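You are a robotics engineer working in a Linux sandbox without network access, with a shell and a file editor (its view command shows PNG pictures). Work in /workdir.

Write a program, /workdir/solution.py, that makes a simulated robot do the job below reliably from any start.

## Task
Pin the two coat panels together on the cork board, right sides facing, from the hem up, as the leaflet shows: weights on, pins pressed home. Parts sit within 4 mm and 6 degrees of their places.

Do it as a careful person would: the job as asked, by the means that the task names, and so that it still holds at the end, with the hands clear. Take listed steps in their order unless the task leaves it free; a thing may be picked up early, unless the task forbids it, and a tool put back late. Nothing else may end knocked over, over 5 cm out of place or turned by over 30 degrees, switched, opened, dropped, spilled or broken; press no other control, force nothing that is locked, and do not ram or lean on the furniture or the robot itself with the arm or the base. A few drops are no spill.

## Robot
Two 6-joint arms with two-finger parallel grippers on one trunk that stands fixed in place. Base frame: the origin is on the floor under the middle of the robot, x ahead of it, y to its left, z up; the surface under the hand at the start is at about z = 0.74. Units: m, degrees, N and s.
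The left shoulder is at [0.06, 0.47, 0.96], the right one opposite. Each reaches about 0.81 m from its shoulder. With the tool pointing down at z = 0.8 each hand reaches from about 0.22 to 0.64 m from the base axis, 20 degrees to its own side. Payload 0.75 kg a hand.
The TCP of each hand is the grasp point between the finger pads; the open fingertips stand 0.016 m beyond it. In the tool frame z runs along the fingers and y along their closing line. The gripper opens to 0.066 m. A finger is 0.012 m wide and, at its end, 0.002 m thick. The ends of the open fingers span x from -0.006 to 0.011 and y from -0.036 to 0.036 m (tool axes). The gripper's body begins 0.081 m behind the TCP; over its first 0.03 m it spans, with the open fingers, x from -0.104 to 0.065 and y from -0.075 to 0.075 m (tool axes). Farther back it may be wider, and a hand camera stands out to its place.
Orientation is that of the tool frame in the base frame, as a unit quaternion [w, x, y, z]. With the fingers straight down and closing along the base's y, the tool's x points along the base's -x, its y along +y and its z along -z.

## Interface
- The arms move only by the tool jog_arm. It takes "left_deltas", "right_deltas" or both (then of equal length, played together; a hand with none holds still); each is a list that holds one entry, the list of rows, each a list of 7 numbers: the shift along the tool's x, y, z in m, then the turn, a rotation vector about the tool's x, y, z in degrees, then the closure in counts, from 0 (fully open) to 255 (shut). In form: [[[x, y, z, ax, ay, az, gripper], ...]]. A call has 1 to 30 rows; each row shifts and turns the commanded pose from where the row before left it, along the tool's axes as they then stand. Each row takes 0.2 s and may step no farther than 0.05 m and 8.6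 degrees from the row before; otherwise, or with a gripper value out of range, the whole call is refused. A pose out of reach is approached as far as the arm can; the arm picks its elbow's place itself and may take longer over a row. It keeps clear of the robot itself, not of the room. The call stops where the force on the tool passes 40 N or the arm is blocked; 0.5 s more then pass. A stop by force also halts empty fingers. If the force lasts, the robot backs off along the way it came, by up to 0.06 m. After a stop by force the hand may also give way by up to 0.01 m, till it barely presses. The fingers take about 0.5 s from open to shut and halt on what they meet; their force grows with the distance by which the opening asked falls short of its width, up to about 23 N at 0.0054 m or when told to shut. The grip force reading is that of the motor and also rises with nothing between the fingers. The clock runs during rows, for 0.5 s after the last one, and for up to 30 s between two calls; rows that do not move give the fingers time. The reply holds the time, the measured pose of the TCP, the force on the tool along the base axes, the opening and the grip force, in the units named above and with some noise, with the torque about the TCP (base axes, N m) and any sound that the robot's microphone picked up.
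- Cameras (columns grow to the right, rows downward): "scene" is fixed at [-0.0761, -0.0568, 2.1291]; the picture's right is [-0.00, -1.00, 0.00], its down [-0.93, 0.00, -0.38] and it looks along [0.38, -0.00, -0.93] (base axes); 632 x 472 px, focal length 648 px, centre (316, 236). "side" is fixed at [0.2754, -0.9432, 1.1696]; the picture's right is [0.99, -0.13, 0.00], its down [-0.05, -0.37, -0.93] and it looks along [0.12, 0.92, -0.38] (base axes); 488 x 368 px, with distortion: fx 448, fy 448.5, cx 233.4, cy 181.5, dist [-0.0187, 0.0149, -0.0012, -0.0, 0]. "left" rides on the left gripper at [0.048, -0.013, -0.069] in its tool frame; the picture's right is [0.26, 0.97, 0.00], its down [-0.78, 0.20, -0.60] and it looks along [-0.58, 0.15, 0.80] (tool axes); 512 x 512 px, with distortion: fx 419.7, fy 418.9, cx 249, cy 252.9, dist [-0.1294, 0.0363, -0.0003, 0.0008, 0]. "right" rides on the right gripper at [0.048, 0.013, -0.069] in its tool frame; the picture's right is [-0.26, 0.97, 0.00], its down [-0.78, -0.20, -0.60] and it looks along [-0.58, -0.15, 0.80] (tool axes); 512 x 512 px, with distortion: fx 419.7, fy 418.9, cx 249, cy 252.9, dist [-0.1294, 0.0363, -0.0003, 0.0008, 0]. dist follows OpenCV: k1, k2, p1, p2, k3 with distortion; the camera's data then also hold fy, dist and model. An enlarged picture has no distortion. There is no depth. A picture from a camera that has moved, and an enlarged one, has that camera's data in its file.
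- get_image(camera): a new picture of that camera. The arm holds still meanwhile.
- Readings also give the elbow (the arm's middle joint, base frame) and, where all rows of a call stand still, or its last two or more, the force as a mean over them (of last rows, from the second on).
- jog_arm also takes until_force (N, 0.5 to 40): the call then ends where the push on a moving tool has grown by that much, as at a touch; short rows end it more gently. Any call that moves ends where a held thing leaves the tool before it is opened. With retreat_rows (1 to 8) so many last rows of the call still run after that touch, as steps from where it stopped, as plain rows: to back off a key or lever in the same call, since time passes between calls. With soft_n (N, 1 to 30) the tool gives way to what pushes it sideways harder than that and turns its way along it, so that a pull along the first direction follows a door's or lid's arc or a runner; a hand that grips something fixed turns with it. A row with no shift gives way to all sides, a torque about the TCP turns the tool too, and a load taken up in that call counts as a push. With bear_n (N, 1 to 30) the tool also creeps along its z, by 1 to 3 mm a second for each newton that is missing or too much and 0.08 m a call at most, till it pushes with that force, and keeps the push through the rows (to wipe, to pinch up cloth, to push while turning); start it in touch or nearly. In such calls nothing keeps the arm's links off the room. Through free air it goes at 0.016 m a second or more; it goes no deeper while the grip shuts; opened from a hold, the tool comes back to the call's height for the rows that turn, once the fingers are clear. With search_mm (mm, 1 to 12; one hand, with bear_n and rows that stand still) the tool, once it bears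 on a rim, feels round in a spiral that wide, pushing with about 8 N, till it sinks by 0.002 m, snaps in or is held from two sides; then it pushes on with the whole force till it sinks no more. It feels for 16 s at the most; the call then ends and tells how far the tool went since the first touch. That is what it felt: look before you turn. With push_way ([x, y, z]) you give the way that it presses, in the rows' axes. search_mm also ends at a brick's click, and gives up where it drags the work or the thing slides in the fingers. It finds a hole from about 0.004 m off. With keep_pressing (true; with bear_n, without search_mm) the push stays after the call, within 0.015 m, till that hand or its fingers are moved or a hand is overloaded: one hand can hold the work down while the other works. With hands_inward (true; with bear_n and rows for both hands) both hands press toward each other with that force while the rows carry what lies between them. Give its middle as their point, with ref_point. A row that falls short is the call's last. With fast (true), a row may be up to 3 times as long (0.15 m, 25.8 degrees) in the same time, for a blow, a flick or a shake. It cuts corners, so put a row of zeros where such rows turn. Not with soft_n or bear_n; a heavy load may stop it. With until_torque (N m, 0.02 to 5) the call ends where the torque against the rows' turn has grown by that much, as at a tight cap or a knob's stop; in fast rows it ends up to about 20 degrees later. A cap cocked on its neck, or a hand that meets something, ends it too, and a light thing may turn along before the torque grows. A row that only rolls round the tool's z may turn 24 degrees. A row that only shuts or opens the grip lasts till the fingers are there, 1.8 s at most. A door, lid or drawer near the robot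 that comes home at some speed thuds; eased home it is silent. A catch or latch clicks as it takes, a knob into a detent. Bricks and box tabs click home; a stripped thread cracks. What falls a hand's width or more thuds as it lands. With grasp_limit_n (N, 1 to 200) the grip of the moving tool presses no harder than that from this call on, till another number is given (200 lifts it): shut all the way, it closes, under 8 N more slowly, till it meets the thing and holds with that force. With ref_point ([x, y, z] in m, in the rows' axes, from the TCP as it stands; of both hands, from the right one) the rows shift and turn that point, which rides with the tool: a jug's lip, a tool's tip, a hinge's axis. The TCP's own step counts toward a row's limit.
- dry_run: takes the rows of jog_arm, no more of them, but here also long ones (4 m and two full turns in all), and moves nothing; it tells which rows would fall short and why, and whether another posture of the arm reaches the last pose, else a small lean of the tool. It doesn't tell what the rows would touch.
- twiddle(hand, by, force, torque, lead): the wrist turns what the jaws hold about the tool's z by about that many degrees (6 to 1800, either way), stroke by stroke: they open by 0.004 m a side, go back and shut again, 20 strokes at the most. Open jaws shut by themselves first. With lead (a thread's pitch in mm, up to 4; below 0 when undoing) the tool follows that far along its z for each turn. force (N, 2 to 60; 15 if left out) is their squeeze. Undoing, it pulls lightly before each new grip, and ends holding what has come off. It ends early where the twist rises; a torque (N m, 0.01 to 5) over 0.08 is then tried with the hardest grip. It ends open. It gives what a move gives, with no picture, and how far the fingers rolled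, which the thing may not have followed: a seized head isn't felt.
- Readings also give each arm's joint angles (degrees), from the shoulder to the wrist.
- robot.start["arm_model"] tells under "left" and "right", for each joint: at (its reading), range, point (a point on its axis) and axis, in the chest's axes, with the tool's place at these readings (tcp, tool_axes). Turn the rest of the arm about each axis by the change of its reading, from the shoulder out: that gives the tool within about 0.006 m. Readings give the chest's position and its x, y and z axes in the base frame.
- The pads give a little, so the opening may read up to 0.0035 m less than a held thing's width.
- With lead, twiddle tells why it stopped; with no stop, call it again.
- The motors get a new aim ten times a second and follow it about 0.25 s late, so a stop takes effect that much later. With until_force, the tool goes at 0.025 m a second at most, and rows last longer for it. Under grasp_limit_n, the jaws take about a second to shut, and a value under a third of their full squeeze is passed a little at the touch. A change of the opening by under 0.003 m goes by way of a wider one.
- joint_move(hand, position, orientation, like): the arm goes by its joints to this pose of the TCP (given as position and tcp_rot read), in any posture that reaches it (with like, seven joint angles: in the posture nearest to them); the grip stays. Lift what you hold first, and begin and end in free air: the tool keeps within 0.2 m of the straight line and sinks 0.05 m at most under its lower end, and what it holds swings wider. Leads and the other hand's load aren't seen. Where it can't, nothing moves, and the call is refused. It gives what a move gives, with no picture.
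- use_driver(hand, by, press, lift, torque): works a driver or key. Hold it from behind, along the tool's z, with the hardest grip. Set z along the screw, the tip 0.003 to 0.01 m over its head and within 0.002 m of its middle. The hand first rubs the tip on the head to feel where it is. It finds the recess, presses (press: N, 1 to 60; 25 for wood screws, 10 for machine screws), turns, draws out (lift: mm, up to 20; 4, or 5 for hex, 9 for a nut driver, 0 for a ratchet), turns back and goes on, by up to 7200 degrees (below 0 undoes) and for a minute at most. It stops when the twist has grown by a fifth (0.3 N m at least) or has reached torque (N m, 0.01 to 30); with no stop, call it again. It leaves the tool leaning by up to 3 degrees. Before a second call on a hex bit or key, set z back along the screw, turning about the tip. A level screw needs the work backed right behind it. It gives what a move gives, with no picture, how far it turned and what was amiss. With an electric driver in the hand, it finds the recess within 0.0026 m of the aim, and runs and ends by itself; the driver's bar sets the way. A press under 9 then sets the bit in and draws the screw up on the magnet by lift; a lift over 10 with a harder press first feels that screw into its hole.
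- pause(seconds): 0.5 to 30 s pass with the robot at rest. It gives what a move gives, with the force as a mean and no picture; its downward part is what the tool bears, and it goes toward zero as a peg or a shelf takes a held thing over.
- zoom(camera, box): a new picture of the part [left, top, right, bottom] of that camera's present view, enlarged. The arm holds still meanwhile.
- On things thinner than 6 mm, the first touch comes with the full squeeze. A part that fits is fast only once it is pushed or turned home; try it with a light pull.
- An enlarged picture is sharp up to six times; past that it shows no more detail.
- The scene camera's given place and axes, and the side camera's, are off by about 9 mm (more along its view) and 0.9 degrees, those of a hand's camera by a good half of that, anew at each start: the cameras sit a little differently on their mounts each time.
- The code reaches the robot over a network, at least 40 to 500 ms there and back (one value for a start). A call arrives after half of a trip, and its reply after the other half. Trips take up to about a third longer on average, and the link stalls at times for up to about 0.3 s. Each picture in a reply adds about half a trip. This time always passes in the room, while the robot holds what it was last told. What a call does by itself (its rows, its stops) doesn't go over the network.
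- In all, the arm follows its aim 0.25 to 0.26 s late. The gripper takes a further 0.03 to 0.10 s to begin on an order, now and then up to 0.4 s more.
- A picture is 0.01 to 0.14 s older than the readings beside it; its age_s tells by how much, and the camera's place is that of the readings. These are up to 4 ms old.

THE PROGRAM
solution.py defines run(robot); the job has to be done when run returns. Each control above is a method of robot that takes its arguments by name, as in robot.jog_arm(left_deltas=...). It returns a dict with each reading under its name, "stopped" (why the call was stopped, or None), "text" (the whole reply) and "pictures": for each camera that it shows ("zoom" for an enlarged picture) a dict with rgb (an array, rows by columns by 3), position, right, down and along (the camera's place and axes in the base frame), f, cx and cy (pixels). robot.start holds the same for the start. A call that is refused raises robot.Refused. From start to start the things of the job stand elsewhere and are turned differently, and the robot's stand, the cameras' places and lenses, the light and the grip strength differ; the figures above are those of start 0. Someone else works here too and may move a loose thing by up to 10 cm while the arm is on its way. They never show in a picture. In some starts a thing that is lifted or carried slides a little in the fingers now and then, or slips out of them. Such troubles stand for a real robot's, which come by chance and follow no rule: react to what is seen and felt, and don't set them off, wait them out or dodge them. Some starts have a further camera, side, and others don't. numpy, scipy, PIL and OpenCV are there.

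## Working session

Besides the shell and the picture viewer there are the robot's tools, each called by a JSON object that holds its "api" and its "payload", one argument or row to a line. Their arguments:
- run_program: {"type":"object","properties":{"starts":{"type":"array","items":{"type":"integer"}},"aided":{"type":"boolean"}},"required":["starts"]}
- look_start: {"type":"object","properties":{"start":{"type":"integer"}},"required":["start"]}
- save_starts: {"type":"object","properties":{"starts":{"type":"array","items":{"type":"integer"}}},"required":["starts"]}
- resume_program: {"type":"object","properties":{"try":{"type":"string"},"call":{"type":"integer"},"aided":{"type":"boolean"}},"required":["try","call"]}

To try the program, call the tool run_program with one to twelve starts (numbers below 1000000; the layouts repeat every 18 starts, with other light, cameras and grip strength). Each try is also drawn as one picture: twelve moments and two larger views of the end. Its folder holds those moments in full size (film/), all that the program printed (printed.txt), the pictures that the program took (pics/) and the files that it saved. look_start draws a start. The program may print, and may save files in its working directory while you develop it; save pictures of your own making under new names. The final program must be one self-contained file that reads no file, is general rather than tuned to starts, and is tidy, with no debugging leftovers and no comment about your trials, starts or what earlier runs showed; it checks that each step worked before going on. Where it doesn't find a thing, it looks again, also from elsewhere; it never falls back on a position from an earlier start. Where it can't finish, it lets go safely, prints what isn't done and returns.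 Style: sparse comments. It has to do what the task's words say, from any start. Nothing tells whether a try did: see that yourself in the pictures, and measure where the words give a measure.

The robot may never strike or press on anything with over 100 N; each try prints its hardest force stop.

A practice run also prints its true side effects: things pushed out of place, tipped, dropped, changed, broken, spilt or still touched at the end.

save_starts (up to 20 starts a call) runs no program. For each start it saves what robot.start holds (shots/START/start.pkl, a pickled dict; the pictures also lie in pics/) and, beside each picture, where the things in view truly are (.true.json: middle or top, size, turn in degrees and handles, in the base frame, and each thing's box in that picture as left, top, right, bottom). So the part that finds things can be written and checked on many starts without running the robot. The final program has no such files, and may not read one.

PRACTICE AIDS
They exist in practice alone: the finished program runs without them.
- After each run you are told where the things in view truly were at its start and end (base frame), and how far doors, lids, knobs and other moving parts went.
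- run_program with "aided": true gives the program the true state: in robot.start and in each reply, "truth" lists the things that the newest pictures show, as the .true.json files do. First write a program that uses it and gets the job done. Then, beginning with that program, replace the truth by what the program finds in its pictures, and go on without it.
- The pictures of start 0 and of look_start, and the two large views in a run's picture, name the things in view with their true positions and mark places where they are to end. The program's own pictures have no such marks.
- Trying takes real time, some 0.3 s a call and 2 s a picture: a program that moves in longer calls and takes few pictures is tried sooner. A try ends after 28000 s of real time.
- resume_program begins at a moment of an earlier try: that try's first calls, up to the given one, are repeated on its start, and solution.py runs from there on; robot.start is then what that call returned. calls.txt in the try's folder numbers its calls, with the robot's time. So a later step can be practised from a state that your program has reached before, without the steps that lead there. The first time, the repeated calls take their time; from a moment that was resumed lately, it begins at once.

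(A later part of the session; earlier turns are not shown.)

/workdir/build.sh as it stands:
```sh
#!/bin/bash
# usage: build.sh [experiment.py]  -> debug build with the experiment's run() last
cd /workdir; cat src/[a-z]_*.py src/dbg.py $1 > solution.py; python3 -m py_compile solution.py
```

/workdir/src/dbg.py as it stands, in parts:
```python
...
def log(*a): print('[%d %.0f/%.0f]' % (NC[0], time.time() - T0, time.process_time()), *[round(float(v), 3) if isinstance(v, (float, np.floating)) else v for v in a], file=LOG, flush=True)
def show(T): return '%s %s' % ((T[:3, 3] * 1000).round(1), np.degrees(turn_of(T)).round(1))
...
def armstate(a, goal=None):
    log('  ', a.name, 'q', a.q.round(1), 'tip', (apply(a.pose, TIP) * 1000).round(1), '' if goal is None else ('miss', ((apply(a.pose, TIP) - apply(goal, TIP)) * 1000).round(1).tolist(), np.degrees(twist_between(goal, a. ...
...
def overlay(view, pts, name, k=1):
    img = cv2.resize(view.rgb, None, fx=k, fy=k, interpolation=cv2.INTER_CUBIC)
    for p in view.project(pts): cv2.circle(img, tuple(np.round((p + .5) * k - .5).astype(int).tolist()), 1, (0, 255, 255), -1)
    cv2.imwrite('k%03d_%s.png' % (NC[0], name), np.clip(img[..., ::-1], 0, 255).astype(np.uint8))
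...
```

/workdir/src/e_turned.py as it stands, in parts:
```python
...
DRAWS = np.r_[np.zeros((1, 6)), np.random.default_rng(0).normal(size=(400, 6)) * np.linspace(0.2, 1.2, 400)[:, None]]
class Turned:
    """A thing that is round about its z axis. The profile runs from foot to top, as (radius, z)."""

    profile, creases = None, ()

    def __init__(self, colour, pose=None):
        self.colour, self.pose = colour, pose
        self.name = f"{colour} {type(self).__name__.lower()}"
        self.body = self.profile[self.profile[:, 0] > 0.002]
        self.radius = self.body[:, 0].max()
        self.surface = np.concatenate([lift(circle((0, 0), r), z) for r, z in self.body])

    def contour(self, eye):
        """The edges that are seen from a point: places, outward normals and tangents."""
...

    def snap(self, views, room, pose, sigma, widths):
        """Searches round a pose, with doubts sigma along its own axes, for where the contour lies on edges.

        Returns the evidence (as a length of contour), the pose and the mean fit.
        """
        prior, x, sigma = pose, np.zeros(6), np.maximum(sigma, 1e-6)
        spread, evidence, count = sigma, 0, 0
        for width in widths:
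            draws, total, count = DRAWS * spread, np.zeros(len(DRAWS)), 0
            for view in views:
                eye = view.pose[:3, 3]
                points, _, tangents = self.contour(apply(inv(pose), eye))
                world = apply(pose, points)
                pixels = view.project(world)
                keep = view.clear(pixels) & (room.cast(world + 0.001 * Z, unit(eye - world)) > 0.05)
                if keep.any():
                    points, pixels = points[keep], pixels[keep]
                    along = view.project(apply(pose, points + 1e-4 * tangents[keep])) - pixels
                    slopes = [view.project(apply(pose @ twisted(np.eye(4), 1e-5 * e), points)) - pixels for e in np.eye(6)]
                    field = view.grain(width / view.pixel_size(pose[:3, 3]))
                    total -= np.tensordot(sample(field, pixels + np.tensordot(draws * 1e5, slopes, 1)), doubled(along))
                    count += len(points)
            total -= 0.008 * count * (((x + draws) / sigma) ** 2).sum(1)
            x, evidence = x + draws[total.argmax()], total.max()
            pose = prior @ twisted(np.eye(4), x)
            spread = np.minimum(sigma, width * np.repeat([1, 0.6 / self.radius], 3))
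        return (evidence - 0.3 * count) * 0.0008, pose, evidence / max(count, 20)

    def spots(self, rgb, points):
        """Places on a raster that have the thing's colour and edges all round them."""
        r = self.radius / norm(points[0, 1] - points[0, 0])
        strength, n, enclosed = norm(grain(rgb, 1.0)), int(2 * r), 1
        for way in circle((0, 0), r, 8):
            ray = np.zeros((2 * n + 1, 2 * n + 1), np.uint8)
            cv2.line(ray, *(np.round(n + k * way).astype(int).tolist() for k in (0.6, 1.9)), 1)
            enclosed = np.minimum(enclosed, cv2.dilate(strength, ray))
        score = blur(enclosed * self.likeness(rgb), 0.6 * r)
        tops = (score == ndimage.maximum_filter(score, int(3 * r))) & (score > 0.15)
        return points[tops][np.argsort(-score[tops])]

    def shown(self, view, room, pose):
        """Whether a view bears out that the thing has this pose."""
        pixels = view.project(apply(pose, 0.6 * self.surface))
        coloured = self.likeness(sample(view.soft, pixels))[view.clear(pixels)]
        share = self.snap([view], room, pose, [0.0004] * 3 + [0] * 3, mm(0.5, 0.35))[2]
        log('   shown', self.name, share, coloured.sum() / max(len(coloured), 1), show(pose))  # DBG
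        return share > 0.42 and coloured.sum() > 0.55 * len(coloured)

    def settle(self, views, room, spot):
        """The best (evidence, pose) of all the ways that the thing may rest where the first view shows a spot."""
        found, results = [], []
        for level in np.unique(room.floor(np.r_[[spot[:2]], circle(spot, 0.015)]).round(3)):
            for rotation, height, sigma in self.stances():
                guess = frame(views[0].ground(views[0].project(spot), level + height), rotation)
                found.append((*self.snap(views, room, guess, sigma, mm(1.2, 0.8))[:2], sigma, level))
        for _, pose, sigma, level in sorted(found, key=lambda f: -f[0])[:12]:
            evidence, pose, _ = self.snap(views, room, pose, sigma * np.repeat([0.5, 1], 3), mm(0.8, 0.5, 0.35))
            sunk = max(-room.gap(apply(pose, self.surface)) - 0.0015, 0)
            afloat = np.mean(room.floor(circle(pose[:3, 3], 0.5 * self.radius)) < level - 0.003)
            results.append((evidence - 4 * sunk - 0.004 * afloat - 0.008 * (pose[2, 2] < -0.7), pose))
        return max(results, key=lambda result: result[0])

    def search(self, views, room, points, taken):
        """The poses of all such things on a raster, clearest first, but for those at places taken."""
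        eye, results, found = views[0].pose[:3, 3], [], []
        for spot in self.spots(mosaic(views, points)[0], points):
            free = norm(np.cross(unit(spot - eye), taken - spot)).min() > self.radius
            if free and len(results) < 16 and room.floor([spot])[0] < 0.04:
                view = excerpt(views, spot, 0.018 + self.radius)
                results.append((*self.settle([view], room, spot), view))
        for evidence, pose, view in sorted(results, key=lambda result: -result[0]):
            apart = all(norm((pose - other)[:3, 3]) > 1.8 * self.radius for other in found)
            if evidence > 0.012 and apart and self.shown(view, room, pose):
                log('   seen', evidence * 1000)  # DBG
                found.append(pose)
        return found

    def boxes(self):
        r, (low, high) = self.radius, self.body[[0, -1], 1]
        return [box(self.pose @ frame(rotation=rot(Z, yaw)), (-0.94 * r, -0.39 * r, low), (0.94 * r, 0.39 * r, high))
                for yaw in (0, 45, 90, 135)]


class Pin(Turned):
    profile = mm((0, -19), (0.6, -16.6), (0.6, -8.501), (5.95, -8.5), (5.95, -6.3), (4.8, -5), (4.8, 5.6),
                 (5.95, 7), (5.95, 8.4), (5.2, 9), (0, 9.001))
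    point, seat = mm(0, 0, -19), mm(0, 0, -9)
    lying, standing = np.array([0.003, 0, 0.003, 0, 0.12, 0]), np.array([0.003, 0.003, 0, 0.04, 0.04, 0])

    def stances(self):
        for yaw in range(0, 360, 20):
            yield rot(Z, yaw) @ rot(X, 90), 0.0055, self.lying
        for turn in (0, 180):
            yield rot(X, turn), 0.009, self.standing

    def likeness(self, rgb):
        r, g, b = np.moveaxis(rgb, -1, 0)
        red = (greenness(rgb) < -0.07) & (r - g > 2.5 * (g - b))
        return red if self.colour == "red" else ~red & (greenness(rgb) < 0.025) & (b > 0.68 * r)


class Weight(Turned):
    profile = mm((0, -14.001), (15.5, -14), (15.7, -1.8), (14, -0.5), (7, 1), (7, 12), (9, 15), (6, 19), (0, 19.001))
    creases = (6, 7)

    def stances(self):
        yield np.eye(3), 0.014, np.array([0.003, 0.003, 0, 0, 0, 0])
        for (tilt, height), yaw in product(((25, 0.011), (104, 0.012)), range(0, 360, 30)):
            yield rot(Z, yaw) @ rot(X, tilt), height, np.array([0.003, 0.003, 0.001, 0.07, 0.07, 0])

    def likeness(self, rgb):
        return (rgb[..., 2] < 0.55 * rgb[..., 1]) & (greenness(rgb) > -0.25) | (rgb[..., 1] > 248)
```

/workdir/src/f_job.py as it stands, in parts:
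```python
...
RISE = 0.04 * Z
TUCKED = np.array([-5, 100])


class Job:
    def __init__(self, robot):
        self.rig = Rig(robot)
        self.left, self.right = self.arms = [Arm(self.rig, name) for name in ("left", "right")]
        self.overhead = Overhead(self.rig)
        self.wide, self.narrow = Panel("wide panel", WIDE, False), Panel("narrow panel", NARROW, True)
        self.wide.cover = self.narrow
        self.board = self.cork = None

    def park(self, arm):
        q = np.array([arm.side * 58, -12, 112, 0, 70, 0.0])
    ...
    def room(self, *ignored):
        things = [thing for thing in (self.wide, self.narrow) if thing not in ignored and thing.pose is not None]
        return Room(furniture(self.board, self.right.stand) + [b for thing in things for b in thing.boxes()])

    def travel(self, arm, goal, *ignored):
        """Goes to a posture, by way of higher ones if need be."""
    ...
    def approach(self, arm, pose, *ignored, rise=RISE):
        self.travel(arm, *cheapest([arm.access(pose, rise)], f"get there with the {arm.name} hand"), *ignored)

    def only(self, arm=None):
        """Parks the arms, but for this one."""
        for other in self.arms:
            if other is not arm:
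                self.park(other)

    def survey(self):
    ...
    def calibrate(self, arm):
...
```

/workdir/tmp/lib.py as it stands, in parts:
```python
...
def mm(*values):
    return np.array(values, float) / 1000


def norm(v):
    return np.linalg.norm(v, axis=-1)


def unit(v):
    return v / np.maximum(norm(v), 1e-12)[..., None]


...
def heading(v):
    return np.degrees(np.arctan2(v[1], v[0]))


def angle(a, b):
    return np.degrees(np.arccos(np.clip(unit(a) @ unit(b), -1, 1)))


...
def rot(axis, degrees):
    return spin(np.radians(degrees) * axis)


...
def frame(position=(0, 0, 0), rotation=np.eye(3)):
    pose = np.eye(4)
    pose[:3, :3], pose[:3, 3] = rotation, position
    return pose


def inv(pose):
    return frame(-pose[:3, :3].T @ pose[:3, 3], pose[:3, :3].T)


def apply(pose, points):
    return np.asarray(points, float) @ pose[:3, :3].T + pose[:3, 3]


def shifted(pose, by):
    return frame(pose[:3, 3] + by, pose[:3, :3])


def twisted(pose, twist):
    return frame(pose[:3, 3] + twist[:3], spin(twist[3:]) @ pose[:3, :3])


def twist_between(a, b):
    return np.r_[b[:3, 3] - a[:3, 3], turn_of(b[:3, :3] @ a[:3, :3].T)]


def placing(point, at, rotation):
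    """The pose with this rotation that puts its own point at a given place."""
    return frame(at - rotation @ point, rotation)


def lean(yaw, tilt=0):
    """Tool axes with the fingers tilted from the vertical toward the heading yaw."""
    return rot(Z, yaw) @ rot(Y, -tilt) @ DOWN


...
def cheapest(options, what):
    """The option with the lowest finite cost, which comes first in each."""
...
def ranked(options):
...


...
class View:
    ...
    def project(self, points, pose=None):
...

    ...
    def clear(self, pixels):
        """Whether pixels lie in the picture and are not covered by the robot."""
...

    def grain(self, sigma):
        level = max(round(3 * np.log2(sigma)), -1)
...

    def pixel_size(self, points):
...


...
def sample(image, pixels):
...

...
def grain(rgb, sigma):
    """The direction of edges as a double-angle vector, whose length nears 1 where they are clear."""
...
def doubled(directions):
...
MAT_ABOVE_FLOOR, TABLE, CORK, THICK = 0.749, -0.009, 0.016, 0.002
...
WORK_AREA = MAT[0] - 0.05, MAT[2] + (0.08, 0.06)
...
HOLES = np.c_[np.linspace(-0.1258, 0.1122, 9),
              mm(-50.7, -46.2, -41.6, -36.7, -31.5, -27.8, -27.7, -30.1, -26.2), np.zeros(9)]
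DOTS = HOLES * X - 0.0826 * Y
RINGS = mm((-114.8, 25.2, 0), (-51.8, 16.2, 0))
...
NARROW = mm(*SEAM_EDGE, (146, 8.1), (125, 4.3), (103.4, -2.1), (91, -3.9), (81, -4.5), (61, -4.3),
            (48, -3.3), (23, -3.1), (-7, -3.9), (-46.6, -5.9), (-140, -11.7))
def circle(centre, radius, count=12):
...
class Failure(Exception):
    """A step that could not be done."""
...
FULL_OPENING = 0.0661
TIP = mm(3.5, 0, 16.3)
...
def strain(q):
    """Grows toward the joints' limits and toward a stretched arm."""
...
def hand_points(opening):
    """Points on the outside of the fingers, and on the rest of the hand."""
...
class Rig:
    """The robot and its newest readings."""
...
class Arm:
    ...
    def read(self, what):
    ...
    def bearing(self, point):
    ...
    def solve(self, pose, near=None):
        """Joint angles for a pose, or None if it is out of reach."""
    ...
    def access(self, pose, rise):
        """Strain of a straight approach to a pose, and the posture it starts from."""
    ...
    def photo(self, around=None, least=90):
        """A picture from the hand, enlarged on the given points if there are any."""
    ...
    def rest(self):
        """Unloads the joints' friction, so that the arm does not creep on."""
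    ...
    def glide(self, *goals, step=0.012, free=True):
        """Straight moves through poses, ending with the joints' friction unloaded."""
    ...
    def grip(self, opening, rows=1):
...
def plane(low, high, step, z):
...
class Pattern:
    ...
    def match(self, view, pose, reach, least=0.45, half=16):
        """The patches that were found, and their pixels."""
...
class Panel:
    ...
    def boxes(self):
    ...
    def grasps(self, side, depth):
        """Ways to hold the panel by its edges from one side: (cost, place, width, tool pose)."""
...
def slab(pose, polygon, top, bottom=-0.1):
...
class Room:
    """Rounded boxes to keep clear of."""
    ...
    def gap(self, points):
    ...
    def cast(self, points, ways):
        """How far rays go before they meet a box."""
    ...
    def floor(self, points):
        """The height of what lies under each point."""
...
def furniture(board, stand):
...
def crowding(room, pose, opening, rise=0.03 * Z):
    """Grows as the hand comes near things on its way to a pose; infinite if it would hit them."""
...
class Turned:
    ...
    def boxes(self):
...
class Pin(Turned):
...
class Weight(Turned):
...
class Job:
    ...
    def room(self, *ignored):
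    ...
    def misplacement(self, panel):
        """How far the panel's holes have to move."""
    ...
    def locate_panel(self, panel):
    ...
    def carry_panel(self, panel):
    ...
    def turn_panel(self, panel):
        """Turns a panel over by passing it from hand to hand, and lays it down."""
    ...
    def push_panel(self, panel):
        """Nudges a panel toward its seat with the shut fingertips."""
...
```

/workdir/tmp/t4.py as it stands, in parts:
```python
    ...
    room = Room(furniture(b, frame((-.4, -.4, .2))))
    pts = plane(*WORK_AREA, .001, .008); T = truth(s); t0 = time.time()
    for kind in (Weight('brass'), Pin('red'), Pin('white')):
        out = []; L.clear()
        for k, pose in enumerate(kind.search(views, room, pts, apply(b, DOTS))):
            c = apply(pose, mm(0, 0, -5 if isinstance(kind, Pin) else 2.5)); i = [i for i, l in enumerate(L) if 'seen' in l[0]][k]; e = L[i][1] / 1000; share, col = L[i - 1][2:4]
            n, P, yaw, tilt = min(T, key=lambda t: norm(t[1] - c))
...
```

```bash
cd /workdir && python3 - <<'EOF'
p='src/e_turned.py'; s=open(p).read()
def sub(a,b,new):
    global s
    i=s.index(a); j=s.index(b,i) if b else len(s); s=s[:i]+new+s[j:]
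s=s.replace(" | (rgb[..., 1] > 248)","").replace("coloured.sum() > 0.55","coloured.sum() > 0.5")
sub('    def snap(','    def spots(','''    def match(self, view, room, pose, twists, width):
        """For small changes of a pose: how well the contour lies on edges and the colour within it.

        Also the number of the contour's points in view.
        """
        eye = view.pose[:3, 3]
        rim, _, tangents = self.contour(apply(inv(pose), eye))
        points = np.r_[rim, 0.75 * self.surface[::2]]
        world = apply(pose, points)
        keep = view.clear(view.project(world)) & (room.cast(world + 0.001 * Z, unit(eye - world)) > 0.05)
        count = keep[:len(rim)].sum()
        if count < 10 or count == keep.sum():
            return np.zeros(len(twists)), np.zeros(len(twists)), 0
        points, pixels = points[keep], view.project(world[keep])
        along = view.project(apply(pose, (rim + 1e-4 * tangents)[keep[:len(rim)]])) - pixels[:count]
        slopes = [view.project(apply(pose @ twisted(np.eye(4), 1e-5 * e), points)) - pixels for e in np.eye(6)]
        pixels = pixels + np.tensordot(twists * 1e5, slopes, 1)
        field = view.grain(width / view.pixel_size(pose[:3, 3]))
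        return (-np.tensordot(sample(field, pixels[:, :count]), doubled(along)) / count,
                self.likeness(sample(view.soft, pixels[:, count:])).mean(1), count)

    def snap(self, views, room, pose, sigma, widths):
        """The (evidence, pose) that fits best round a pose, with doubts sigma along its own axes."""
        prior, x, sigma = pose, np.zeros(6), np.maximum(sigma, 1e-6)
        spread, evidence = sigma, 0
        for width in widths:
            twists = DRAWS * spread
            doubt = 0.006 * (((x + twists) / sigma) ** 2).sum(1)
            total = sum(0.0008 * count * (fitting + 0.4 * coloured - 0.7 - doubt) - 1e-6 * doubt
                        for fitting, coloured, count in (self.match(view, room, pose, twists, width) for view in views))
            x, evidence = x + twists[total.argmax()], total.max()
            pose = prior @ twisted(np.eye(4), x)
            spread = np.minimum(sigma, width * np.repeat([1, 0.6 / self.radius], 3))
        return evidence, pose

    def shown(self, view, room, pose):
        """Whether a view bears out that the thing has this pose."""
        fitting, coloured, count = self.match(view, room, pose, DRAWS * np.repeat([0.0004, 0], 3), 0.00035)
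        log('   shown', self.name, fitting.max(), coloured[fitting.argmax()], count, show(pose), pose[:3, 2])  # DBG
        return fitting.max() > 0.42 and coloured[fitting.argmax()] > 0.55 and count > 25

''')
sub('    def shown(self, view, room, pose):\n        """Whether a view bears out that the thing has this pose."""\n        pixels','    def settle','')
s=s.replace("mm(1.2, 0.8))[:2]","mm(1.2, 0.8))").replace("evidence, pose, _ = self.snap","evidence, pose = self.snap")
open(p,'w').write(s)
s=open('tmp/t4.py').read()
s=s.replace("pts, apply(b, DOTS))):\n","pts, taken)):\n            taken = np.r_[taken, apply(pose, .7 * kind.surface)]\n").replace("t0 = time.time()","t0 = time.time(); taken = apply(b, DOTS)")
open('tmp/t4.py','w').write(s)
EOF
export OMP_NUM_THREADS=1; (python3 tmp/t4.py 1 18 19 20 21 > tmp/o1 & python3 tmp/t4.py 22 23 24 25 26 > tmp/o2; wait); cat tmp/o1 tmp/o2 | sed -E 's/[0-9]+\/0\.[678][0-9]\/(1\.0|0\.9) e[01]\.[0-9] t-?[0-3](;| )//g' | tr -s ' '
```

```text
1 brass weight 2 3s | of 4
1 red pin 3 5s 29/0.59/1.0 e0.7 t-0; | of 6
1 white pin 6 18s 22/0.57/1.0 e0.4 t1 | of 12
18 brass weight 2 2s 71/0.66/1.0 e2.4 t0 | of 4
18 red pin 3 5s | of 6
18 white pin 6 16s | of 12
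19 brass weight 2 2s | of 4
19 red pin 3 5s | of 6
19 white pin 6 19s | of 12
20 brass weight 2 3s 55/0.67/0.7 e0.7 t0 | of 4
20 red pin 3 6s 29/0.59/1.0 e0.8 t0; | of 6
20 white pin 6 17s | of 12
21 brass weight 2 3s 60/0.72/0.7 e0.5 t0 | of 4
21 red pin 3 5s | of 6
21 white pin 6 16s | of 12
22 brass weight 2 2s | of 4
22 red pin 3 5s 15/0.52/0.8 e0.8 t-0 | of 6
22 white pin 6 17s 19/0.49/1.0 e0.6 t-0 | of 12
23 brass weight 2 2s | of 4
23 red pin 3 4s | of 6
23 white pin 6 17s | of 12
24 brass weight 2 3s | of 4
24 red pin 3 5s 23/0.57/1.0 e0.5 t-0 | of 6
24 white pin 6 19s 29/0.77/1.0 e2.1 t6; | of 12
25 brass weight 2 3s 55/0.71/0.6 e0.6 t0 | of 4
25 red pin 3 5s 31/0.67/1.0 e0.4 t4; | of 6
25 white pin 6 17s 17/0.56/0.9 e1.0 t1 | of 12
26 brass weight 2 2s 65/0.70/0.7 e0.5 t0 | of 4
26 red pin 3 4s | of 6
26 white pin 6 18s | of 12
```

```bash
cd /workdir && cat > tmp/fake.py <<'EOF'
exec(open('/workdir/tmp/t3.py').read().split('if __name__')[0])
import time
class R: pass
def fakejob(s):
    r = R(); r.start = pickle.load(open('shots/%d/start.pkl' % (s % 18), 'rb')); job = Job(r)
    c = [t for t in json.load(open('shots/%d/pics/000_scene.true.json' % (s % 18)))['things'] if t['name'] == 'seam kit board'][0]['centre']
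    for a in job.arms: a.stand = inv(frame((c[0], c[1], .749))) @ a.shoulder
    job.board = frame(Z * CORK); job.c = c
    return job
EOF
cat > tmp/t6.py <<'EOF'
exec(open('/workdir/tmp/fake.py').read())
seen = set()
for s in range(18):
    job = fakejob(s); key = tuple(job.c[:2])
    if key in seen: continue
    seen.add(key); print(s, key)
    for k in (0, 2, 5, 6, 7, 8):
        seats = [job.board @ frame(h + mm(0, 0, 13)) for h in HOLES]
        room = Room(furniture(job.board, job.right.stand) + [b for p in seats[max(k - 3, 0):k] for b in Pin('w', p).boxes()] + [slab(job.board, NARROW, .004)] + [b for r in RINGS for b in Weight('b', job.board @ frame(r + mm(0, 0, 16))).boxes()])
        out = []
        for arm in job.arms[::-1]:
            for tilt in (35, 42, 48, 53, 58):
                hold = placing(TIP - Z * (4.5 - 5 * np.cos(np.radians(tilt))) / np.sin(np.radians(tilt)) / 1000, np.zeros(3), lean(0, tilt)); best = (np.inf, 0)
                for turn in range(-40, 41, 4):
                    pose = seats[k] @ frame(rotation=rot(Z, arm.bearing(seats[k][:3, 3]) + turn)) @ hold
                    c = arm.access(pose, .025 * Z)[0]
                    if c < best[0]: best = min(best, (c + crowding(room, pose, .015), turn))
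                out.append('%4.1f@%3d' % best if np.isfinite(best[0]) else '    -   ')
            out.append('|')
        print('  ', k + 1, *out)
EOF
python3 tmp/t6.py
```

```text
0 (0.44, -0.04)
   1  0.0@  0  0.0@  0  0.1@ 12  0.1@ 12  0.3@ 12 |  0.0@  0  0.0@  0  0.5@  0  2.0@  4     -    |
   3  0.3@-40  0.5@ 40  0.2@ 12  0.1@ 12  0.1@ 12 |  0.0@  0  1.8@-40     -        -        -    |
   6  0.2@ 16  0.4@ 40  0.5@ 40  0.3@ 16  0.2@ 16 |  0.0@  0  0.1@-12  0.3@-40  0.4@-40  0.6@-40 |
   7  0.1@ 12  0.3@ 40  0.5@ 40  0.3@ 12  0.2@ 12 |  0.0@ -4  0.0@ -4  0.1@ -4  0.2@  0  0.7@-32 |
   8  0.0@  8  0.3@ 40  0.4@ 40  0.2@  8  0.2@  8 |  1.2@ -8  0.1@ -8  0.1@ -8  0.3@ -8  0.7@-24 |
   9  0.1@-12  0.2@ 40  0.3@ 40  0.5@ 40  0.5@ 24 |     -     0.9@  0  0.2@  0  0.0@  0  0.2@  0 |
1 (0.54, 0.06)
   1  0.0@  0  0.0@  0  0.0@  0  0.0@  0  0.2@  0 |  0.0@  0  0.0@  0  0.0@  0  0.0@  0  0.2@  0 |
   3  0.1@ 16  0.2@ 12  0.3@ 40  0.4@ 40  0.3@ 12 |  0.0@  0  2.4@-40     -        -        -    |
   6  1.9@-12  0.2@ 16  0.1@ 16  0.3@ 20  0.6@ 24 |  0.0@ -8  0.2@-24  0.3@-40  0.4@-40  0.6@-40 |
   7     -     4.2@  4  0.8@  8  0.5@ 12  0.8@ 12 |  0.0@-16  0.1@-16  0.2@-16  0.4@-32  0.9@-36 |
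   8     -        -        -        -     1.9@  4 |  2.2@  8  0.7@-20  0.3@-20  0.3@-20  0.7@-20 |
   9     -        -        -        -        -    |     -        -     0.9@ -8  0.6@ -8  0.9@ -8 |
2 (0.44, 0.01)
   1  0.0@  0  0.0@  0  0.1@  8  0.1@ 12  0.3@ 12 |  0.0@  0  0.0@  0  0.5@  0  1.8@  0  2.4@  0 |
   3  0.2@  8  0.4@ 40  0.2@  8  0.1@  8  0.1@ 12 |  0.0@  0  2.3@-40     -        -        -    |
   6  0.1@ 12  0.3@ 40  0.4@ 40  0.3@ 12  0.2@ 12 |  0.0@  0  0.2@-12  0.4@-40  0.5@-40  0.7@-28 |
   7  0.0@  8  0.2@  8  0.4@ 40  0.3@  8  0.2@  8 |  0.0@ -8  0.1@ -8  0.3@-40  0.4@-40  0.7@-40 |
   8  0.0@  8  0.0@  4  0.3@ 40  0.4@  4  0.2@  4 |  0.0@-12  0.1@-12  0.3@-40  0.4@-40  0.5@-12 |
   9  0.1@ 20  0.1@ 20  0.3@ 40  0.4@ 40  0.5@ 40 |  0.0@ -4  0.0@ -4  0.0@ -4  0.1@  0  0.2@  0 |
3 (0.54, 0.01)
   1  0.0@  0  0.0@  0  0.0@  0  0.0@  0  0.2@  0 |  0.0@  0  0.0@  0  0.0@  0  0.0@  0  0.2@  0 |
   3  0.1@ 16  0.3@ 40  0.4@ 40  0.4@ 16  0.2@ 16 |  0.0@  0  2.3@-28     -        -        -    |
   6  0.1@ 20  0.1@ 20  0.3@ 36  0.4@ 40  0.5@ 40 |  0.1@ -4  0.1@-20  0.2@-20  0.4@-28  0.8@-32 |
   7  0.2@ 12  0.1@ 16  0.2@ 16  0.4@ 28  0.5@ 28 |     -     0.8@-12  0.2@-12  0.3@-12  1.5@-16 |
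   8     -     0.6@ 12  0.1@ 12  0.3@ 12  0.6@ 16 |     -        -        -     2.9@-12  2.2@-16 |
   9     -        -        -        -        -    |     -        -        -        -        -    |
6 (0.49, -0.04)
   1  0.0@  0  0.0@  0  0.0@  0  0.0@  0  0.2@  0 |  0.0@  0  0.0@  0  0.0@  0  0.0@  0  0.2@  4 |
   3  0.3@-40  0.4@ 40  0.4@ 16  0.2@ 16  0.2@ 16 |  0.0@  0  2.3@-24     -        -        -    |
   6  0.1@-12  0.3@ 40  0.4@ 40  0.5@ 20  0.3@ 20 |  0.2@  0  0.1@-12  0.1@-12  0.4@-24  0.7@-28 |
   7  0.1@ 16  0.2@ 40  0.4@ 40  0.5@ 40  0.3@ 16 |     -     0.6@ -4  0.1@ -4  0.1@ -4  1.0@  0 |
   8  0.0@ 12  0.1@ 12  0.3@ 40  0.4@ 40  0.4@ 12 |     -        -        -     1.6@-12  1.5@-12 |
   9  0.0@ -8  0.1@ 24  0.3@ 36  0.4@ 40  0.5@ 40 |     -        -        -        -        -    |
7 (0.44, 0.06)
   1  0.0@  0  0.0@  0  0.1@  4  0.1@  8  0.3@  8 |  0.0@  0  0.0@  0  0.4@ -4  2.0@  0     -    |
   3  0.1@  8  0.3@ 40  0.3@  4  0.1@  4  0.1@  8 |  0.0@  0  2.5@-40     -        -        -    |
   6  0.0@ 12  0.1@ 12  0.3@ 40  0.4@ 40  0.2@ 12 |  0.0@  0  0.3@-40  0.4@-40  0.4@-16  0.6@-28 |
   7  0.0@  8  0.0@  4  0.3@ 40  0.4@ 40  0.2@  4 |  0.0@ -8  0.2@ -8  0.4@-40  0.2@ -8  0.7@-32 |
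   8  0.0@  4  0.0@  4  0.1@  4  0.1@  0  0.2@  0 |  0.1@-16  0.2@-16  0.3@-40  0.4@-40  0.5@-16 |
   9  0.8@ 16  0.1@ 16  0.2@ 16  0.3@ 24  0.5@ 24 |  0.0@ -4  0.0@ -4  0.3@-40  0.4@-40  0.2@ -4 |
8 (0.49, 0.01)
   1  0.0@  0  0.0@  0  0.0@  0  0.0@  0  0.2@  0 |  0.0@  0  0.0@  0  0.0@  0  0.0@  0  0.2@  4 |
   3  0.1@ 12  0.4@ 40  0.5@ 12  0.2@ 12  0.2@ 12 |  0.0@  0  2.4@-40     -        -        -    |
   6  0.1@ 16  0.2@ 16  0.3@ 40  0.4@ 40  0.4@ 16 |  0.0@  0  0.1@-16  0.3@-40  0.4@-40  0.6@-40 |
   7  0.0@ 12  0.1@ 12  0.3@ 40  0.4@ 40  0.4@ 12 |  0.0@ -8  0.0@ -8  0.2@ -8  0.4@-36  0.7@-36 |
   8  0.0@  8  0.0@  8  0.2@  8  0.4@ 36  0.4@  8 |  1.4@-12  0.1@-16  0.2@-16  0.3@-20  0.7@-24 |
   9  0.7@ -8  0.3@ 20  0.2@ 20  0.3@ 24  0.5@ 24 |     -     1.1@ -4  0.2@ -4  0.1@ -4  0.5@  0 |
15 (0.44, -0.09)
   1  0.0@  0  0.1@  4  0.2@ 16  0.1@ 16  0.3@ 16 |  0.0@  0  0.0@  0  0.8@  4  2.5@  4  2.5@  4 |
   3  0.4@-40  0.5@ 16  0.2@ 16  0.1@ 16  0.1@ 16 |  0.0@  0  1.4@-40     -        -        -    |
   6  0.3@ 40  0.4@ 40  0.5@ 20  0.3@ 20  0.2@ 20 |  1.2@  0  0.1@ -8  0.1@ -8  0.3@ -8  0.7@-20 |
   7  0.2@ 16  0.4@ 40  0.5@ 16  0.3@ 16  0.2@ 16 |     -     1.3@  0  0.3@  0  0.1@  0  1.0@  0 |
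   8  0.1@ 12  0.3@ 40  0.5@ 40  0.2@ 12  0.2@ 12 |     -        -        -     1.8@ -4  1.5@ -4 |
   9  0.1@ -8  0.3@ 40  0.4@ 40  0.5@ 40  0.5@ 28 |     -        -        -        -        -    |
```

```bash
cd /workdir && cat > tmp/t7.py <<'EOF'
exec(open('/workdir/tmp/fake.py').read())
job = fakejob(3); arm = job.right; k = 8
print(arm.stand[:3, 3])
seats = [job.board @ frame(h + mm(0, 0, 13)) for h in HOLES]
room = Room([b for p in seats[max(k - 3, 0):k] for b in Pin('w', p).boxes()])
for h in (0, 2, 4):
  for tilt in (42, 45, 48, 51, 54, 58):
    hold = placing(TIP - Z * (4 - 5 * np.cos(np.radians(tilt))) / np.sin(np.radians(tilt)) / 1000, mm(0, 0, h), lean(0, tilt)); out = []
    for turn in range(-32, 33, 4):
        pose = seats[k] @ frame(rotation=rot(Z, arm.bearing(seats[k][:3, 3]) + turn)) @ hold
        q = arm.solve(pose)
        out.append('%3.0f/%4.1f' % (q[2], 1000 * room.gap(apply(pose, hand_points(.013)[0]))) if q is not None else '    -   ')
    print(h, tilt, *out)
EOF
python3 tmp/t7.py; grep -h -m1 -A1 "mat " runs/008_start2[13]/log.txt; python3 - <<'EOF'
import pickle
for s in (3,5,16,1,0):
    st=pickle.load(open('/workdir/shots/%d/start.pkl'%s,'rb')); print(s, st['chest position'], st['arm_model']['right']['point'][1], st['arm_model']['right']['range'][3])
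EOF
```

```text
[-0.48 -0.48  0.21]
0 42     -        -        -        -        -        -        -        -        -        -        -        -        -        -        -        -        -   
0 45     -        -        -        -        -        -        -        -        -        -        -        -        -        -        -        -        -   
0 48     -        -        -        -        -        -        -        -     38/-1.9     -        -        -        -        -        -        -        -   
0 51     -        -        -        -        -        -     42/-0.9  43/-1.6  43/-2.1  43/-2.2  42/-1.1     -        -        -        -        -        -   
0 54     -        -        -        -        -     44/-1.4  46/-0.9  47/-1.6  47/-2.1  47/-2.1  46/-1.0  44/-0.2     -        -        -        -        -   
0 58     -        -        -        -     46/-1.8  48/-1.4  50/-0.9  51/-1.6  51/-2.1  51/-2.1  50/-1.0  48/-0.2  46/ 1.7     -        -        -        -   
2 42     -        -        -        -        -        -        -        -        -        -        -        -        -        -        -        -        -   
2 45     -        -        -        -        -        -        -        -        -        -        -        -        -        -        -        -        -   
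2 48     -        -        -        -        -        -        -     38/ 0.1  38/ 0.0  38/ 0.1     -        -        -        -        -        -        -   
2 51     -        -        -        -        -     40/-1.3  42/-0.9  43/-1.3  43/-1.3  43/-1.3  42/-1.1  40/-0.2     -        -        -        -        -   
2 54     -        -        -        -     41/-1.1  44/-1.4  46/-0.9  47/-1.6  47/-2.1  47/-2.1  46/-1.0  44/-0.2  41/ 1.7     -        -        -        -   
2 58     -        -        -        -     46/-1.8  48/-1.4  50/-0.9  51/-1.6  51/-2.1  51/-2.1  50/-1.0  48/-0.2  46/ 1.7     -        -        -        -   
4 42     -        -        -        -        -        -        -        -        -        -        -        -        -        -        -        -        -   
4 45     -        -        -        -        -        -        -        -        -        -        -        -        -        -        -        -        -   
4 48     -        -        -        -        -        -        -     38/ 1.2  38/ 0.0  38/ 0.1     -        -        -        -        -        -        -   
4 51     -        -        -        -        -     40/ 0.7  42/ 0.7  43/ 0.7  43/-0.0  43/ 0.1  42/ 0.4  40/ 0.7     -        -        -        -        -   
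4 54     -        -        -        -     41/-0.8  44/-0.8  46/-0.8  47/-0.8  47/-0.8  47/-0.8  46/-0.8  44/-0.2  41/ 1.7     -        -        -        -   
4 58     -        -        -        -     46/-1.1  48/-1.4  50/-0.9  51/-1.6  51/-2.1  51/-2.1  50/-1.0  48/-0.2  46/ 1.7     -        -        -        -   
3 [0.0001, 0.0001, 0.9599] [0.06, -0.47, 0.0] [2.0, 178.0]
5 [0.0001, 0.0, 0.9599] [0.06, -0.47, 0.0] [2.0, 178.0]
16 [0.0001, 0.0001, 0.9599] [0.06, -0.47, 0.0] [2.0, 178.0]
1 [-0.0001, -0.0002, 0.9602] [0.06, -0.47, 0.0] [2.0, 178.0]
0 [0.0001, -0.0001, 0.96] [0.06, -0.47, 0.0] [2.0, 178.0]
```

```bash
cd /workdir && python3 - <<'EOF'
p='src/e_turned.py'; s=open(p).read()
def sub(a,b,new):
    global s
    i=s.index(a); j=s.index(b,i) if b else len(s); s=s[:i]+new+s[j:]
sub('    def settle(','            sunk = ','''    def settle(self, view, room, spot, ray):
        """The best (evidence, pose) of all the ways that the thing may rest on a line through a spot."""
        found, results = [], []
        for level in np.unique(room.floor(np.r_[[spot[:2]], circle(spot, 0.015)]).round(3)):
            for rotation, height, sigma in self.stances():
                guess = frame(spot + ray * (level + height - spot[2]) / ray[2], rotation)
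                found.append((*self.snap([view], room, guess, sigma, mm(1.2, 0.8)), sigma, level))
        for _, pose, sigma, level in sorted(found, key=lambda f: -f[0])[:12]:
            evidence, pose = self.snap([view], room, pose, sigma * np.repeat([0.5, 1], 3), mm(0.8, 0.5, 0.35))
''')
s=s.replace("self.settle([view], room, spot)","self.settle(view, room, spot, spot - eye)")
s=s.replace('''    def boxes(self):
        r, (low''','''    def grasp(self, cost, tilt, back, height):
        """A way to hold the thing by its flanks: (cost, width, tool pose on it)."""
        return cost, self.width, placing(TIP - back * Z, height * Z, lean(0, tilt))

    def boxes(self):
        r, (low''')
s=s.replace("    profile, creases = None, ()\n","    profile, creases, width = None, (), None\n")
s=s.replace("    point, seat = mm(0, 0, -19), mm(0, 0, -9)\n","    width, point, foot = 0.011, -0.019 * Z, -0.009 * Z\n")
s=s.replace("    creases = (6, 7)\n","    creases, width, foot = (6, 7), 0.032, -0.014 * Z\n")
s=s.replace('''    def likeness(self, rgb):
        r, g, b''','''    def grasps(self, final):
        """Ways to hold a pin: for setting it, with the hand's camera on the needle's side, or else any."""
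        for tilt in (38, 44, 49, 54, 57) if final else (-130, -110, -90, -70, -50, 50, 70, 90, 110, 130):
            shallow = (0.0044 - 0.005 * abs(np.cos(np.radians(tilt)))) / abs(np.sin(np.radians(tilt)))
            cost = ((tilt - 49) / 12) ** 2 if final else ((abs(tilt) - 90) / 50) ** 2
            yield self.grasp(cost + 0.3, tilt, shallow, 0.0005)
            if abs(self.pose[2, 2]) > 0.7 and final:
                yield self.grasp(cost, tilt, 0.004, 0.002)
        for aside in () if final else mm(-4, 0, 4):
            yield 2.5, 0.018, placing(TIP, (aside, 0.0015, 0), rot(X, 90))

    def likeness(self, rgb):
        r, g, b''')
s=s.replace('''    def likeness(self, rgb):
        return (rgb''','''    def grasps(self, final):
        for tilt in (-40, -20, 0, 20, 32, 42, 52):
            yield self.grasp((tilt / 50) ** 2, tilt, 0.004, -0.004)

    def likeness(self, rgb):
        return (rgb''')
open(p,'w').write(s)

p='src/f_job.py'; s=open(p).read()
s=s.replace("        self.board = self.cork = None\n","        self.board = self.cork = None\n        self.loose, self.placed = [], []\n")
s=s.replace("for thing in (self.wide, self.narrow) if thing not","for thing in (self.wide, self.narrow, *self.loose, *self.placed)\n                  if thing not")
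open(p,'w').write(s)
EOF
cat > src/h_things.py <<'EOF'

    def find_loose(self, views, area=WORK_AREA):
        self.loose, points = [], plane(*area, 0.001, 0.008)
        room = self.room()
        for kind in (Weight("brass"), Pin("red"), Pin("white")):
            taken = [apply(thing.pose, 0.7 * thing.surface) for thing in self.loose + self.placed]
            poses = kind.search(views, room, points, np.concatenate([apply(self.board, DOTS), *taken]))
            self.loose += [type(kind)(kind.colour, pose) for pose in poses]

    def roll(self, arm, room, pose, width, hold, rise=None, extra=lambda tool: 0):
        """(cost, pose) of the best way round to grip or leave a round thing that has a pose."""
        options = []
        turns = np.arange(0, 360, 15)
        if abs(pose[2, 2]) > 0.98:
            turns = heading(pose[:2, :2].T @ (pose - arm.stand)[:2, 3]) + np.r_[-24:25:4, 30:331:15]
        for turn in turns:
            turned = pose @ frame(rotation=rot(Z, turn))
            tool = turned @ hold
            if tool[2, 2] < -0.45:
                way = lead_in(tool) if rise is None else rise
                options.append((arm.access(tool, way)[0] + (tool[2, 1] / 0.3) ** 2 + extra(tool), turned, way))
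        best = np.inf, pose
        for cost, turned, way in ranked(options):
            if cost < best[0]:
                cost += crowding(room, turned @ hold, width, way)
                best = (cost, turned) if cost < best[0] else best
        return best

    def close_up(self, arm, thing, margin=0.01):
        reach = norm(thing.profile).max() + margin
        return arm.photo(thing.pose[:3, 3] + reach * np.r_[np.eye(3), -np.eye(3)] @ arm.pose[:3, :3].T)

    def held(self, arm, thing, hold):
        """Checks how a round thing sits in the hand."""
        thing.pose = arm.pose @ inv(hold)
        view, room = self.close_up(arm, thing, 0.003), self.room(thing)
        pose = thing.snap([view], room, thing.pose, IN_HAND, mm(1.2, 0.8, 0.5, 0.3, 0.2, 0.15))[1]
        log('held', show(inv(thing.pose) @ pose), arm.opening)  # DBG
        drawn(view, thing, pose, 'held')  # DBG
        if abs(arm.opening - thing.width) > 0.009 or not thing.shown(view, room, pose):
            raise Failure(f"the {thing.name} slipped")
        thing.pose = pose
        return inv(pose) @ view.tool

    def take(self, arm, thing, width, hold):
        """Picks a round thing up; returns how it is held."""
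        self.only(arm)
        room = self.room(thing)
        pose, = cheapest([self.roll(arm, room, thing.pose, width + SLACK, hold)], f"grip the {thing.name}")
        arm.grip(width + SLACK)
        self.approach(arm, pose @ hold, rise=lead_in(pose @ hold))
        view, spot = self.close_up(arm, thing), thing.pose[:3, 3]
        thing.pose = thing.settle(view, room, spot, spot - self.overhead.lens.pose[:3, 3])[1]
        log('take', thing.name, show(pose), 'now', (thing.pose - pose)[:3, 3] * 1000, angle(thing.pose[:3, 2], pose[:3, 2]))  # DBG
        drawn(view, thing, thing.pose, 'take')  # DBG
        if not thing.shown(view, room, thing.pose):
            raise Failure(f"the {thing.name} is not where it was")
        pose, = cheapest([self.roll(arm, room, thing.pose, width + SLACK, hold,
                                    extra=lambda tool: (norm(twist_between(arm.pose, tool)[3:]) / 0.2) ** 2)],
                         f"grip the {thing.name}")
        tool = pose @ hold
        if norm(twist_between(arm.pose, tool)[3:]) > 0.15:
            self.approach(arm, tool, rise=lead_in(tool))
        arm.glide(shifted(tool, 0.35 * lead_in(tool)), step=0.008)
        armstate(arm, shifted(tool, 0.35 * lead_in(tool)))  # DBG
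        arm.glide(tool, step=0.004)
        armstate(arm, tool)  # DBG
        if norm(apply(arm.pose, TIP) - apply(tool, TIP)) > 0.0012:
            arm.glide(tool, step=0.004)
            armstate(arm, tool)  # DBG
        opening = arm.grip(width - 0.008, 4)
        armstate(arm, tool)  # DBG
        if abs(opening - width) > 0.004:
            raise Failure(f"the {arm.name} hand missed the {thing.name}")
        arm.load = apply(inv(hold), np.r_[thing.surface, [thing.profile[0, 1] * Z]])
        arm.glide(shifted(arm.pose, RISE), step=0.008)
        return self.held(arm, thing, hold)

    def let_go(self, arm, slack=SLACK):
        arm.grip(min(arm.opening + slack, FULL_OPENING), 4)
        arm.load = arm.load[:0]
        arm.glide(shifted(arm.pose, 0.02 * Z), step=0.005)
        arm.glide(shifted(arm.pose, RISE))

    def put(self, arm, thing, width, hold, place):
        room = self.room(thing)
        place, = cheapest([self.roll(arm, room, place, width + SLACK, hold, RISE)], f"put the {thing.name} down")
        self.approach(arm, place @ hold, thing)
        arm.glide(shifted(place @ hold, 0.012 * Z))
        hold = self.held(arm, thing, hold)
        arm.glide(shifted(place @ hold, 0.003 * Z), step=0.004)
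        armstate(arm, place @ hold)  # DBG
        arm.glide(place @ hold, step=0.002, free=False)
        armstate(arm, place @ hold)  # DBG
        thing.pose = place
        self.let_go(arm)

    def plans(self, things, seat, arms):
        """Ways to bring one of the things to a seat in one go: (cost, arm, thing, width, hold)."""
        options = []
        for arm, thing in product(arms, things):
            room = self.room(thing)
            for cost, width, hold in thing.grasps(True):
                cost += self.roll(arm, room, thing.pose, width + SLACK, hold)[0]
                if cost < min((option[0] for option in options), default=np.inf):
                    options.append((cost + self.roll(arm, room, seat, width + 0.002, hold, 0.025 * Z)[0], arm, thing, width, hold))
        return ranked(options)

    def set_weight(self, ring):
        seat = self.board @ frame(ring + THICK * Z - Weight.foot)
        arm, thing, width, hold = cheapest(self.plans([t for t in self.loose if isinstance(t, Weight)], seat, self.arms), "set a weight")
        self.put(arm, thing, width, self.take(arm, thing, width, hold), seat)
        self.loose.remove(thing)
        self.placed.append(thing)

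    def watch(self, arm, tool, point):
        """Brings the other hand's camera to look across this one's work; returns that arm."""
        other = self.arms[arm is self.left]
        busy = apply(tool, np.concatenate(hand_points(0.02)))
        hand, sight = np.concatenate(hand_points(FULL_OPENING)), other.mount[:3, :3] @ unit(np.array([0, -0.3, 1]))
        options = []
        for across, tilt, distance in product(range(60, 121, 10), (20, 28, 36), (0.19, 0.22)):
            turn = lean(heading(tool[:3, 2]) + across * arm.side, tilt)
            pose = placing(other.mount[:3, 3], point - distance * turn @ sight, turn)
            q = other.solve(pose)
            if q is not None and norm(apply(pose, hand)[::2, None, :2] - busy[::2, :2]).min() > 0.025:
                options.append((strain(q) + ((across - 90) / 30) ** 2 + ((tilt - 30) / 15) ** 2 + distance / 0.1, q))
        other.grip(FULL_OPENING)
        self.travel(other, *cheapest(options, "watch the pin"))
        other.rest()
        return other
EOF
python3 - <<'EOF'
p='/workdir/src/f_job.py'; s=open(p).read()
s=s.replace("TUCKED = np.array([-5, 100])\n",'''SLACK = 0.007
TUCKED = np.array([-5, 100])
IN_HAND = np.array([0.002, 0.0004, 0.002, 0.02, 0.08, 0])


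def lead_in(tool):
    """From where the hand comes to grip, so that its camera sees the thing ahead of the fingers."""
    return tool[:3, :3] @ mm(-4, 0, -28) + 0.01 * Z
''')
open(p,'w').write(s)
EOF
cat >> src/dbg.py <<'EOF'
def drawn(view, thing, pose, name, more=np.zeros((0, 3))):
    overlay(view, np.r_[apply(pose, thing.contour(apply(inv(pose), view.pose[:3, 3]))[0]), more], name)
class _P(pickle.Pickler):
    def persistent_id(s, o):
        if o is s.robot: return 'robot'
        if isinstance(o, type) and globals().get(o.__name__) is o and o.__module__ == Rig.__module__: return o.__name__
def dump(job, name, what=None):
    with open(name + '.pkl', 'wb') as f:
        p = _P(f); p.robot = job.rig.robot; p.dump((job if what is None else what, NC[0]))
    log('dump', name)
def load(robot, path):
    u = pickle.Unpickler(open(path, 'rb')); u.persistent_load = lambda n: robot if n == 'robot' else globals()[n]
    job, NC[0] = u.load(); return job
EOF
cat > exp/e6.py <<'EOF'
def align(job, panel):
    for k in range(4):
        job.locate_panel(panel)
        m = norm(job.misplacement(panel)).max(); log('off', m * 1000)
        if m < .0006 or k == 3: break
        job.push_panel(panel)
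def run(robot):
    import os; print(os.getcwd(), os.path.exists('/workdir/runs'))
    job = Job(robot); views = job.survey(); job.find_loose(views)
    for arm in job.arms[::-1]:
        job.only(arm); job.calibrate(arm)
    job.carry_panel(job.wide); align(job, job.wide)
    job.turn_panel(job.narrow); align(job, job.narrow)
    dump(job, 'panels')
    for ring in RINGS: job.set_weight(ring)
    job.only(); dump(job, 'weights')
EOF
./build.sh exp/e6.py; cat > tmp/t8.py <<'EOF'
exec(open('/workdir/tmp/fake.py').read())
_log = log; log = lambda *a: None
for s in [int(a) for a in sys.argv[1:]]:
    job = fakejob(s); f = 'tmp/loose_%d.pkl' % s
    if not os.path.exists(f):
        views, mat, b = pickle.load(open('tmp/sv_%d.pkl' % s, 'rb')); job.find_loose(views); pickle.dump([(t.colour, t.pose) for t in job.loose], open(f, 'wb'))
    job.loose = [(Weight if c == 'brass' else Pin)(c, p) for c, p in pickle.load(open(f, 'rb'))]
    for p in (job.wide, job.narrow): p.pose = job.board @ p.seat
    out = []; t0 = time.time()
    for t in job.loose:
        seat = job.board @ frame(RINGS[1] + THICK * Z - t.foot if t.colour == 'brass' else HOLES[4] + 2 * THICK * Z - t.foot)
        o = job.plans([t], seat, job.arms)
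        out.append('%s:%.1f/%.0f' % (t.colour[0], o[0][0], angle(o[0][4][:3, 2], -Z)) if o else '%s:NONE(%.1f)' % (t.colour[0], min(c + job.roll(job.right, job.room(t), t.pose, w + SLACK, h)[0] for c, w, h in t.grasps(False))))
    print(s, *out, '%.0fs' % (time.time() - t0))
EOF
export OMP_NUM_THREADS=1; (python3 tmp/t8.py 18 19 20 21 > tmp/o1 & python3 tmp/t8.py 22 23 24 25 26 > tmp/o2; wait); cat tmp/o1 tmp/o2
```

```text
18 b:0.2/20 b:0.3/20 r:NONE(0.3) r:0.5/49 r:0.3/49 w:NONE(0.3) w:NONE(2.6) w:0.5/54 w:NONE(0.3) w:0.7/49 w:NONE(0.4) 12s
19 b:0.1/0 b:0.0/0 r:NONE(0.7) r:0.1/49 r:0.2/49 w:NONE(0.5) w:0.9/49 w:0.7/49 w:NONE(0.3) w:0.1/49 w:0.2/49 10s
20 b:0.0/0 b:0.1/0 r:NONE(inf) r:NONE(2.6) r:NONE(0.6) w:0.6/54 w:0.6/49 w:NONE(0.6) w:NONE(inf) w:0.4/49 w:NONE(0.3) 11s
21 b:0.2/20 b:0.2/20 r:NONE(0.5) r:0.7/54 r:1.3/49 w:0.7/54 w:0.7/49 w:0.1/49 w:0.1/49 w:0.2/49 w:0.2/49 11s
22 b:0.3/20 b:0.2/20 r:0.6/54 r:NONE(2.6) r:NONE(inf) w:0.8/49 w:2.9/57 w:2.5/57 w:0.6/49 w:0.4/49 w:2.6/44 10s
23 b:0.2/20 b:0.2/20 r:0.6/54 r:NONE(2.5) r:0.1/49 w:0.5/49 w:NONE(2.6) w:0.7/49 w:NONE(0.4) w:0.7/49 w:0.3/49 11s
24 b:0.2/20 b:0.2/20 r:NONE(0.5) r:0.1/49 r:NONE(2.7) w:0.5/49 w:0.9/54 w:0.4/49 w:0.1/49 w:0.1/49 w:0.2/49 13s
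25 b:0.0/0 b:0.1/0 r:NONE(0.3) r:0.2/49 r:NONE(0.4) w:0.5/49 w:3.2/57 w:1.3/57 w:NONE(0.5) w:0.6/54 w:0.1/49 11s
26 b:0.1/0 b:0.1/0 r:NONE(0.4) r:0.8/54 r:0.7/49 w:2.3/57 w:0.9/54 w:0.6/54 w:2.7/54 w:0.5/54 w:0.9/49 5s
```

{"api": "run_program", "payload": {
  "starts": [0]
}}

```text
start 0: the program ran to its end; ended at 359 s after 167 calls; force stops 0; side effects: none; picture: runs/020_start0/film.png
truly, at the start (base frame, m): trial side panel middle [0.443, 0.176, 0.764], turned -90.0 degrees; trial front panel middle [0.443, -0.229, 0.764], turned 90.0 degrees; brass cloth weight middle [0.392, 0.411, 0.762], turned 128.0 degrees; brass cloth weight middle [0.496, 0.348, 0.765], turned -176.0 degrees; push pin middle [0.33, -0.353, 0.768], turned -90.0 degrees; push pin middle [0.297, -0.408, 0.754], turned -176.0 degrees; push pin middle [0.36, -0.314, 0.754], turned 72.0 degrees; push pin middle [0.381, -0.463, 0.754], turned 99.0 degrees; push pin middle [0.415, -0.324, 0.754], turned 121.0 degrees; push pin middle [0.498, -0.461, 0.754], turned -70.0 degrees; push pin middle [0.501, -0.312, 0.754], turned 114.0 degrees; push pin middle [0.537, -0.436, 0.754], turned 64.0 degrees; push pin middle [0.584, -0.38, 0.754], turned 54.0 degrees; pinning board middle [0.44, -0.04, 0.761], turned -90.0 degrees; seam kit board middle [0.44, -0.04, 0.752], turned -90.0 degrees
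truly, at the end (base frame, m): trial side panel middle [0.443, -0.039, 0.766], turned -90.0 degrees; trial front panel middle [0.443, -0.068, 0.768], turned -90.0 degrees; brass cloth weight middle [0.388, -0.024, 0.783], turned -19.0 degrees; brass cloth weight middle [0.326, -0.015, 0.783], turned 139.0 degrees; push pin middle [0.33, -0.353, 0.768], turned -90.0 degrees; push pin middle [0.297, -0.408, 0.754], turned -176.0 degrees; push pin middle [0.36, -0.314, 0.754], turned 72.0 degrees; push pin middle [0.381, -0.463, 0.754], turned 99.0 degrees; push pin middle [0.415, -0.324, 0.754], turned 121.0 degrees; push pin middle [0.498, -0.461, 0.754], turned -70.0 degrees; push pin middle [0.501, -0.312, 0.754], turned 114.0 degrees; push pin middle [0.537, -0.436, 0.754], turned 64.0 degrees; push pin middle [0.584, -0.38, 0.754], turned 54.0 degrees
/workdir/runs/020_start0 True
```

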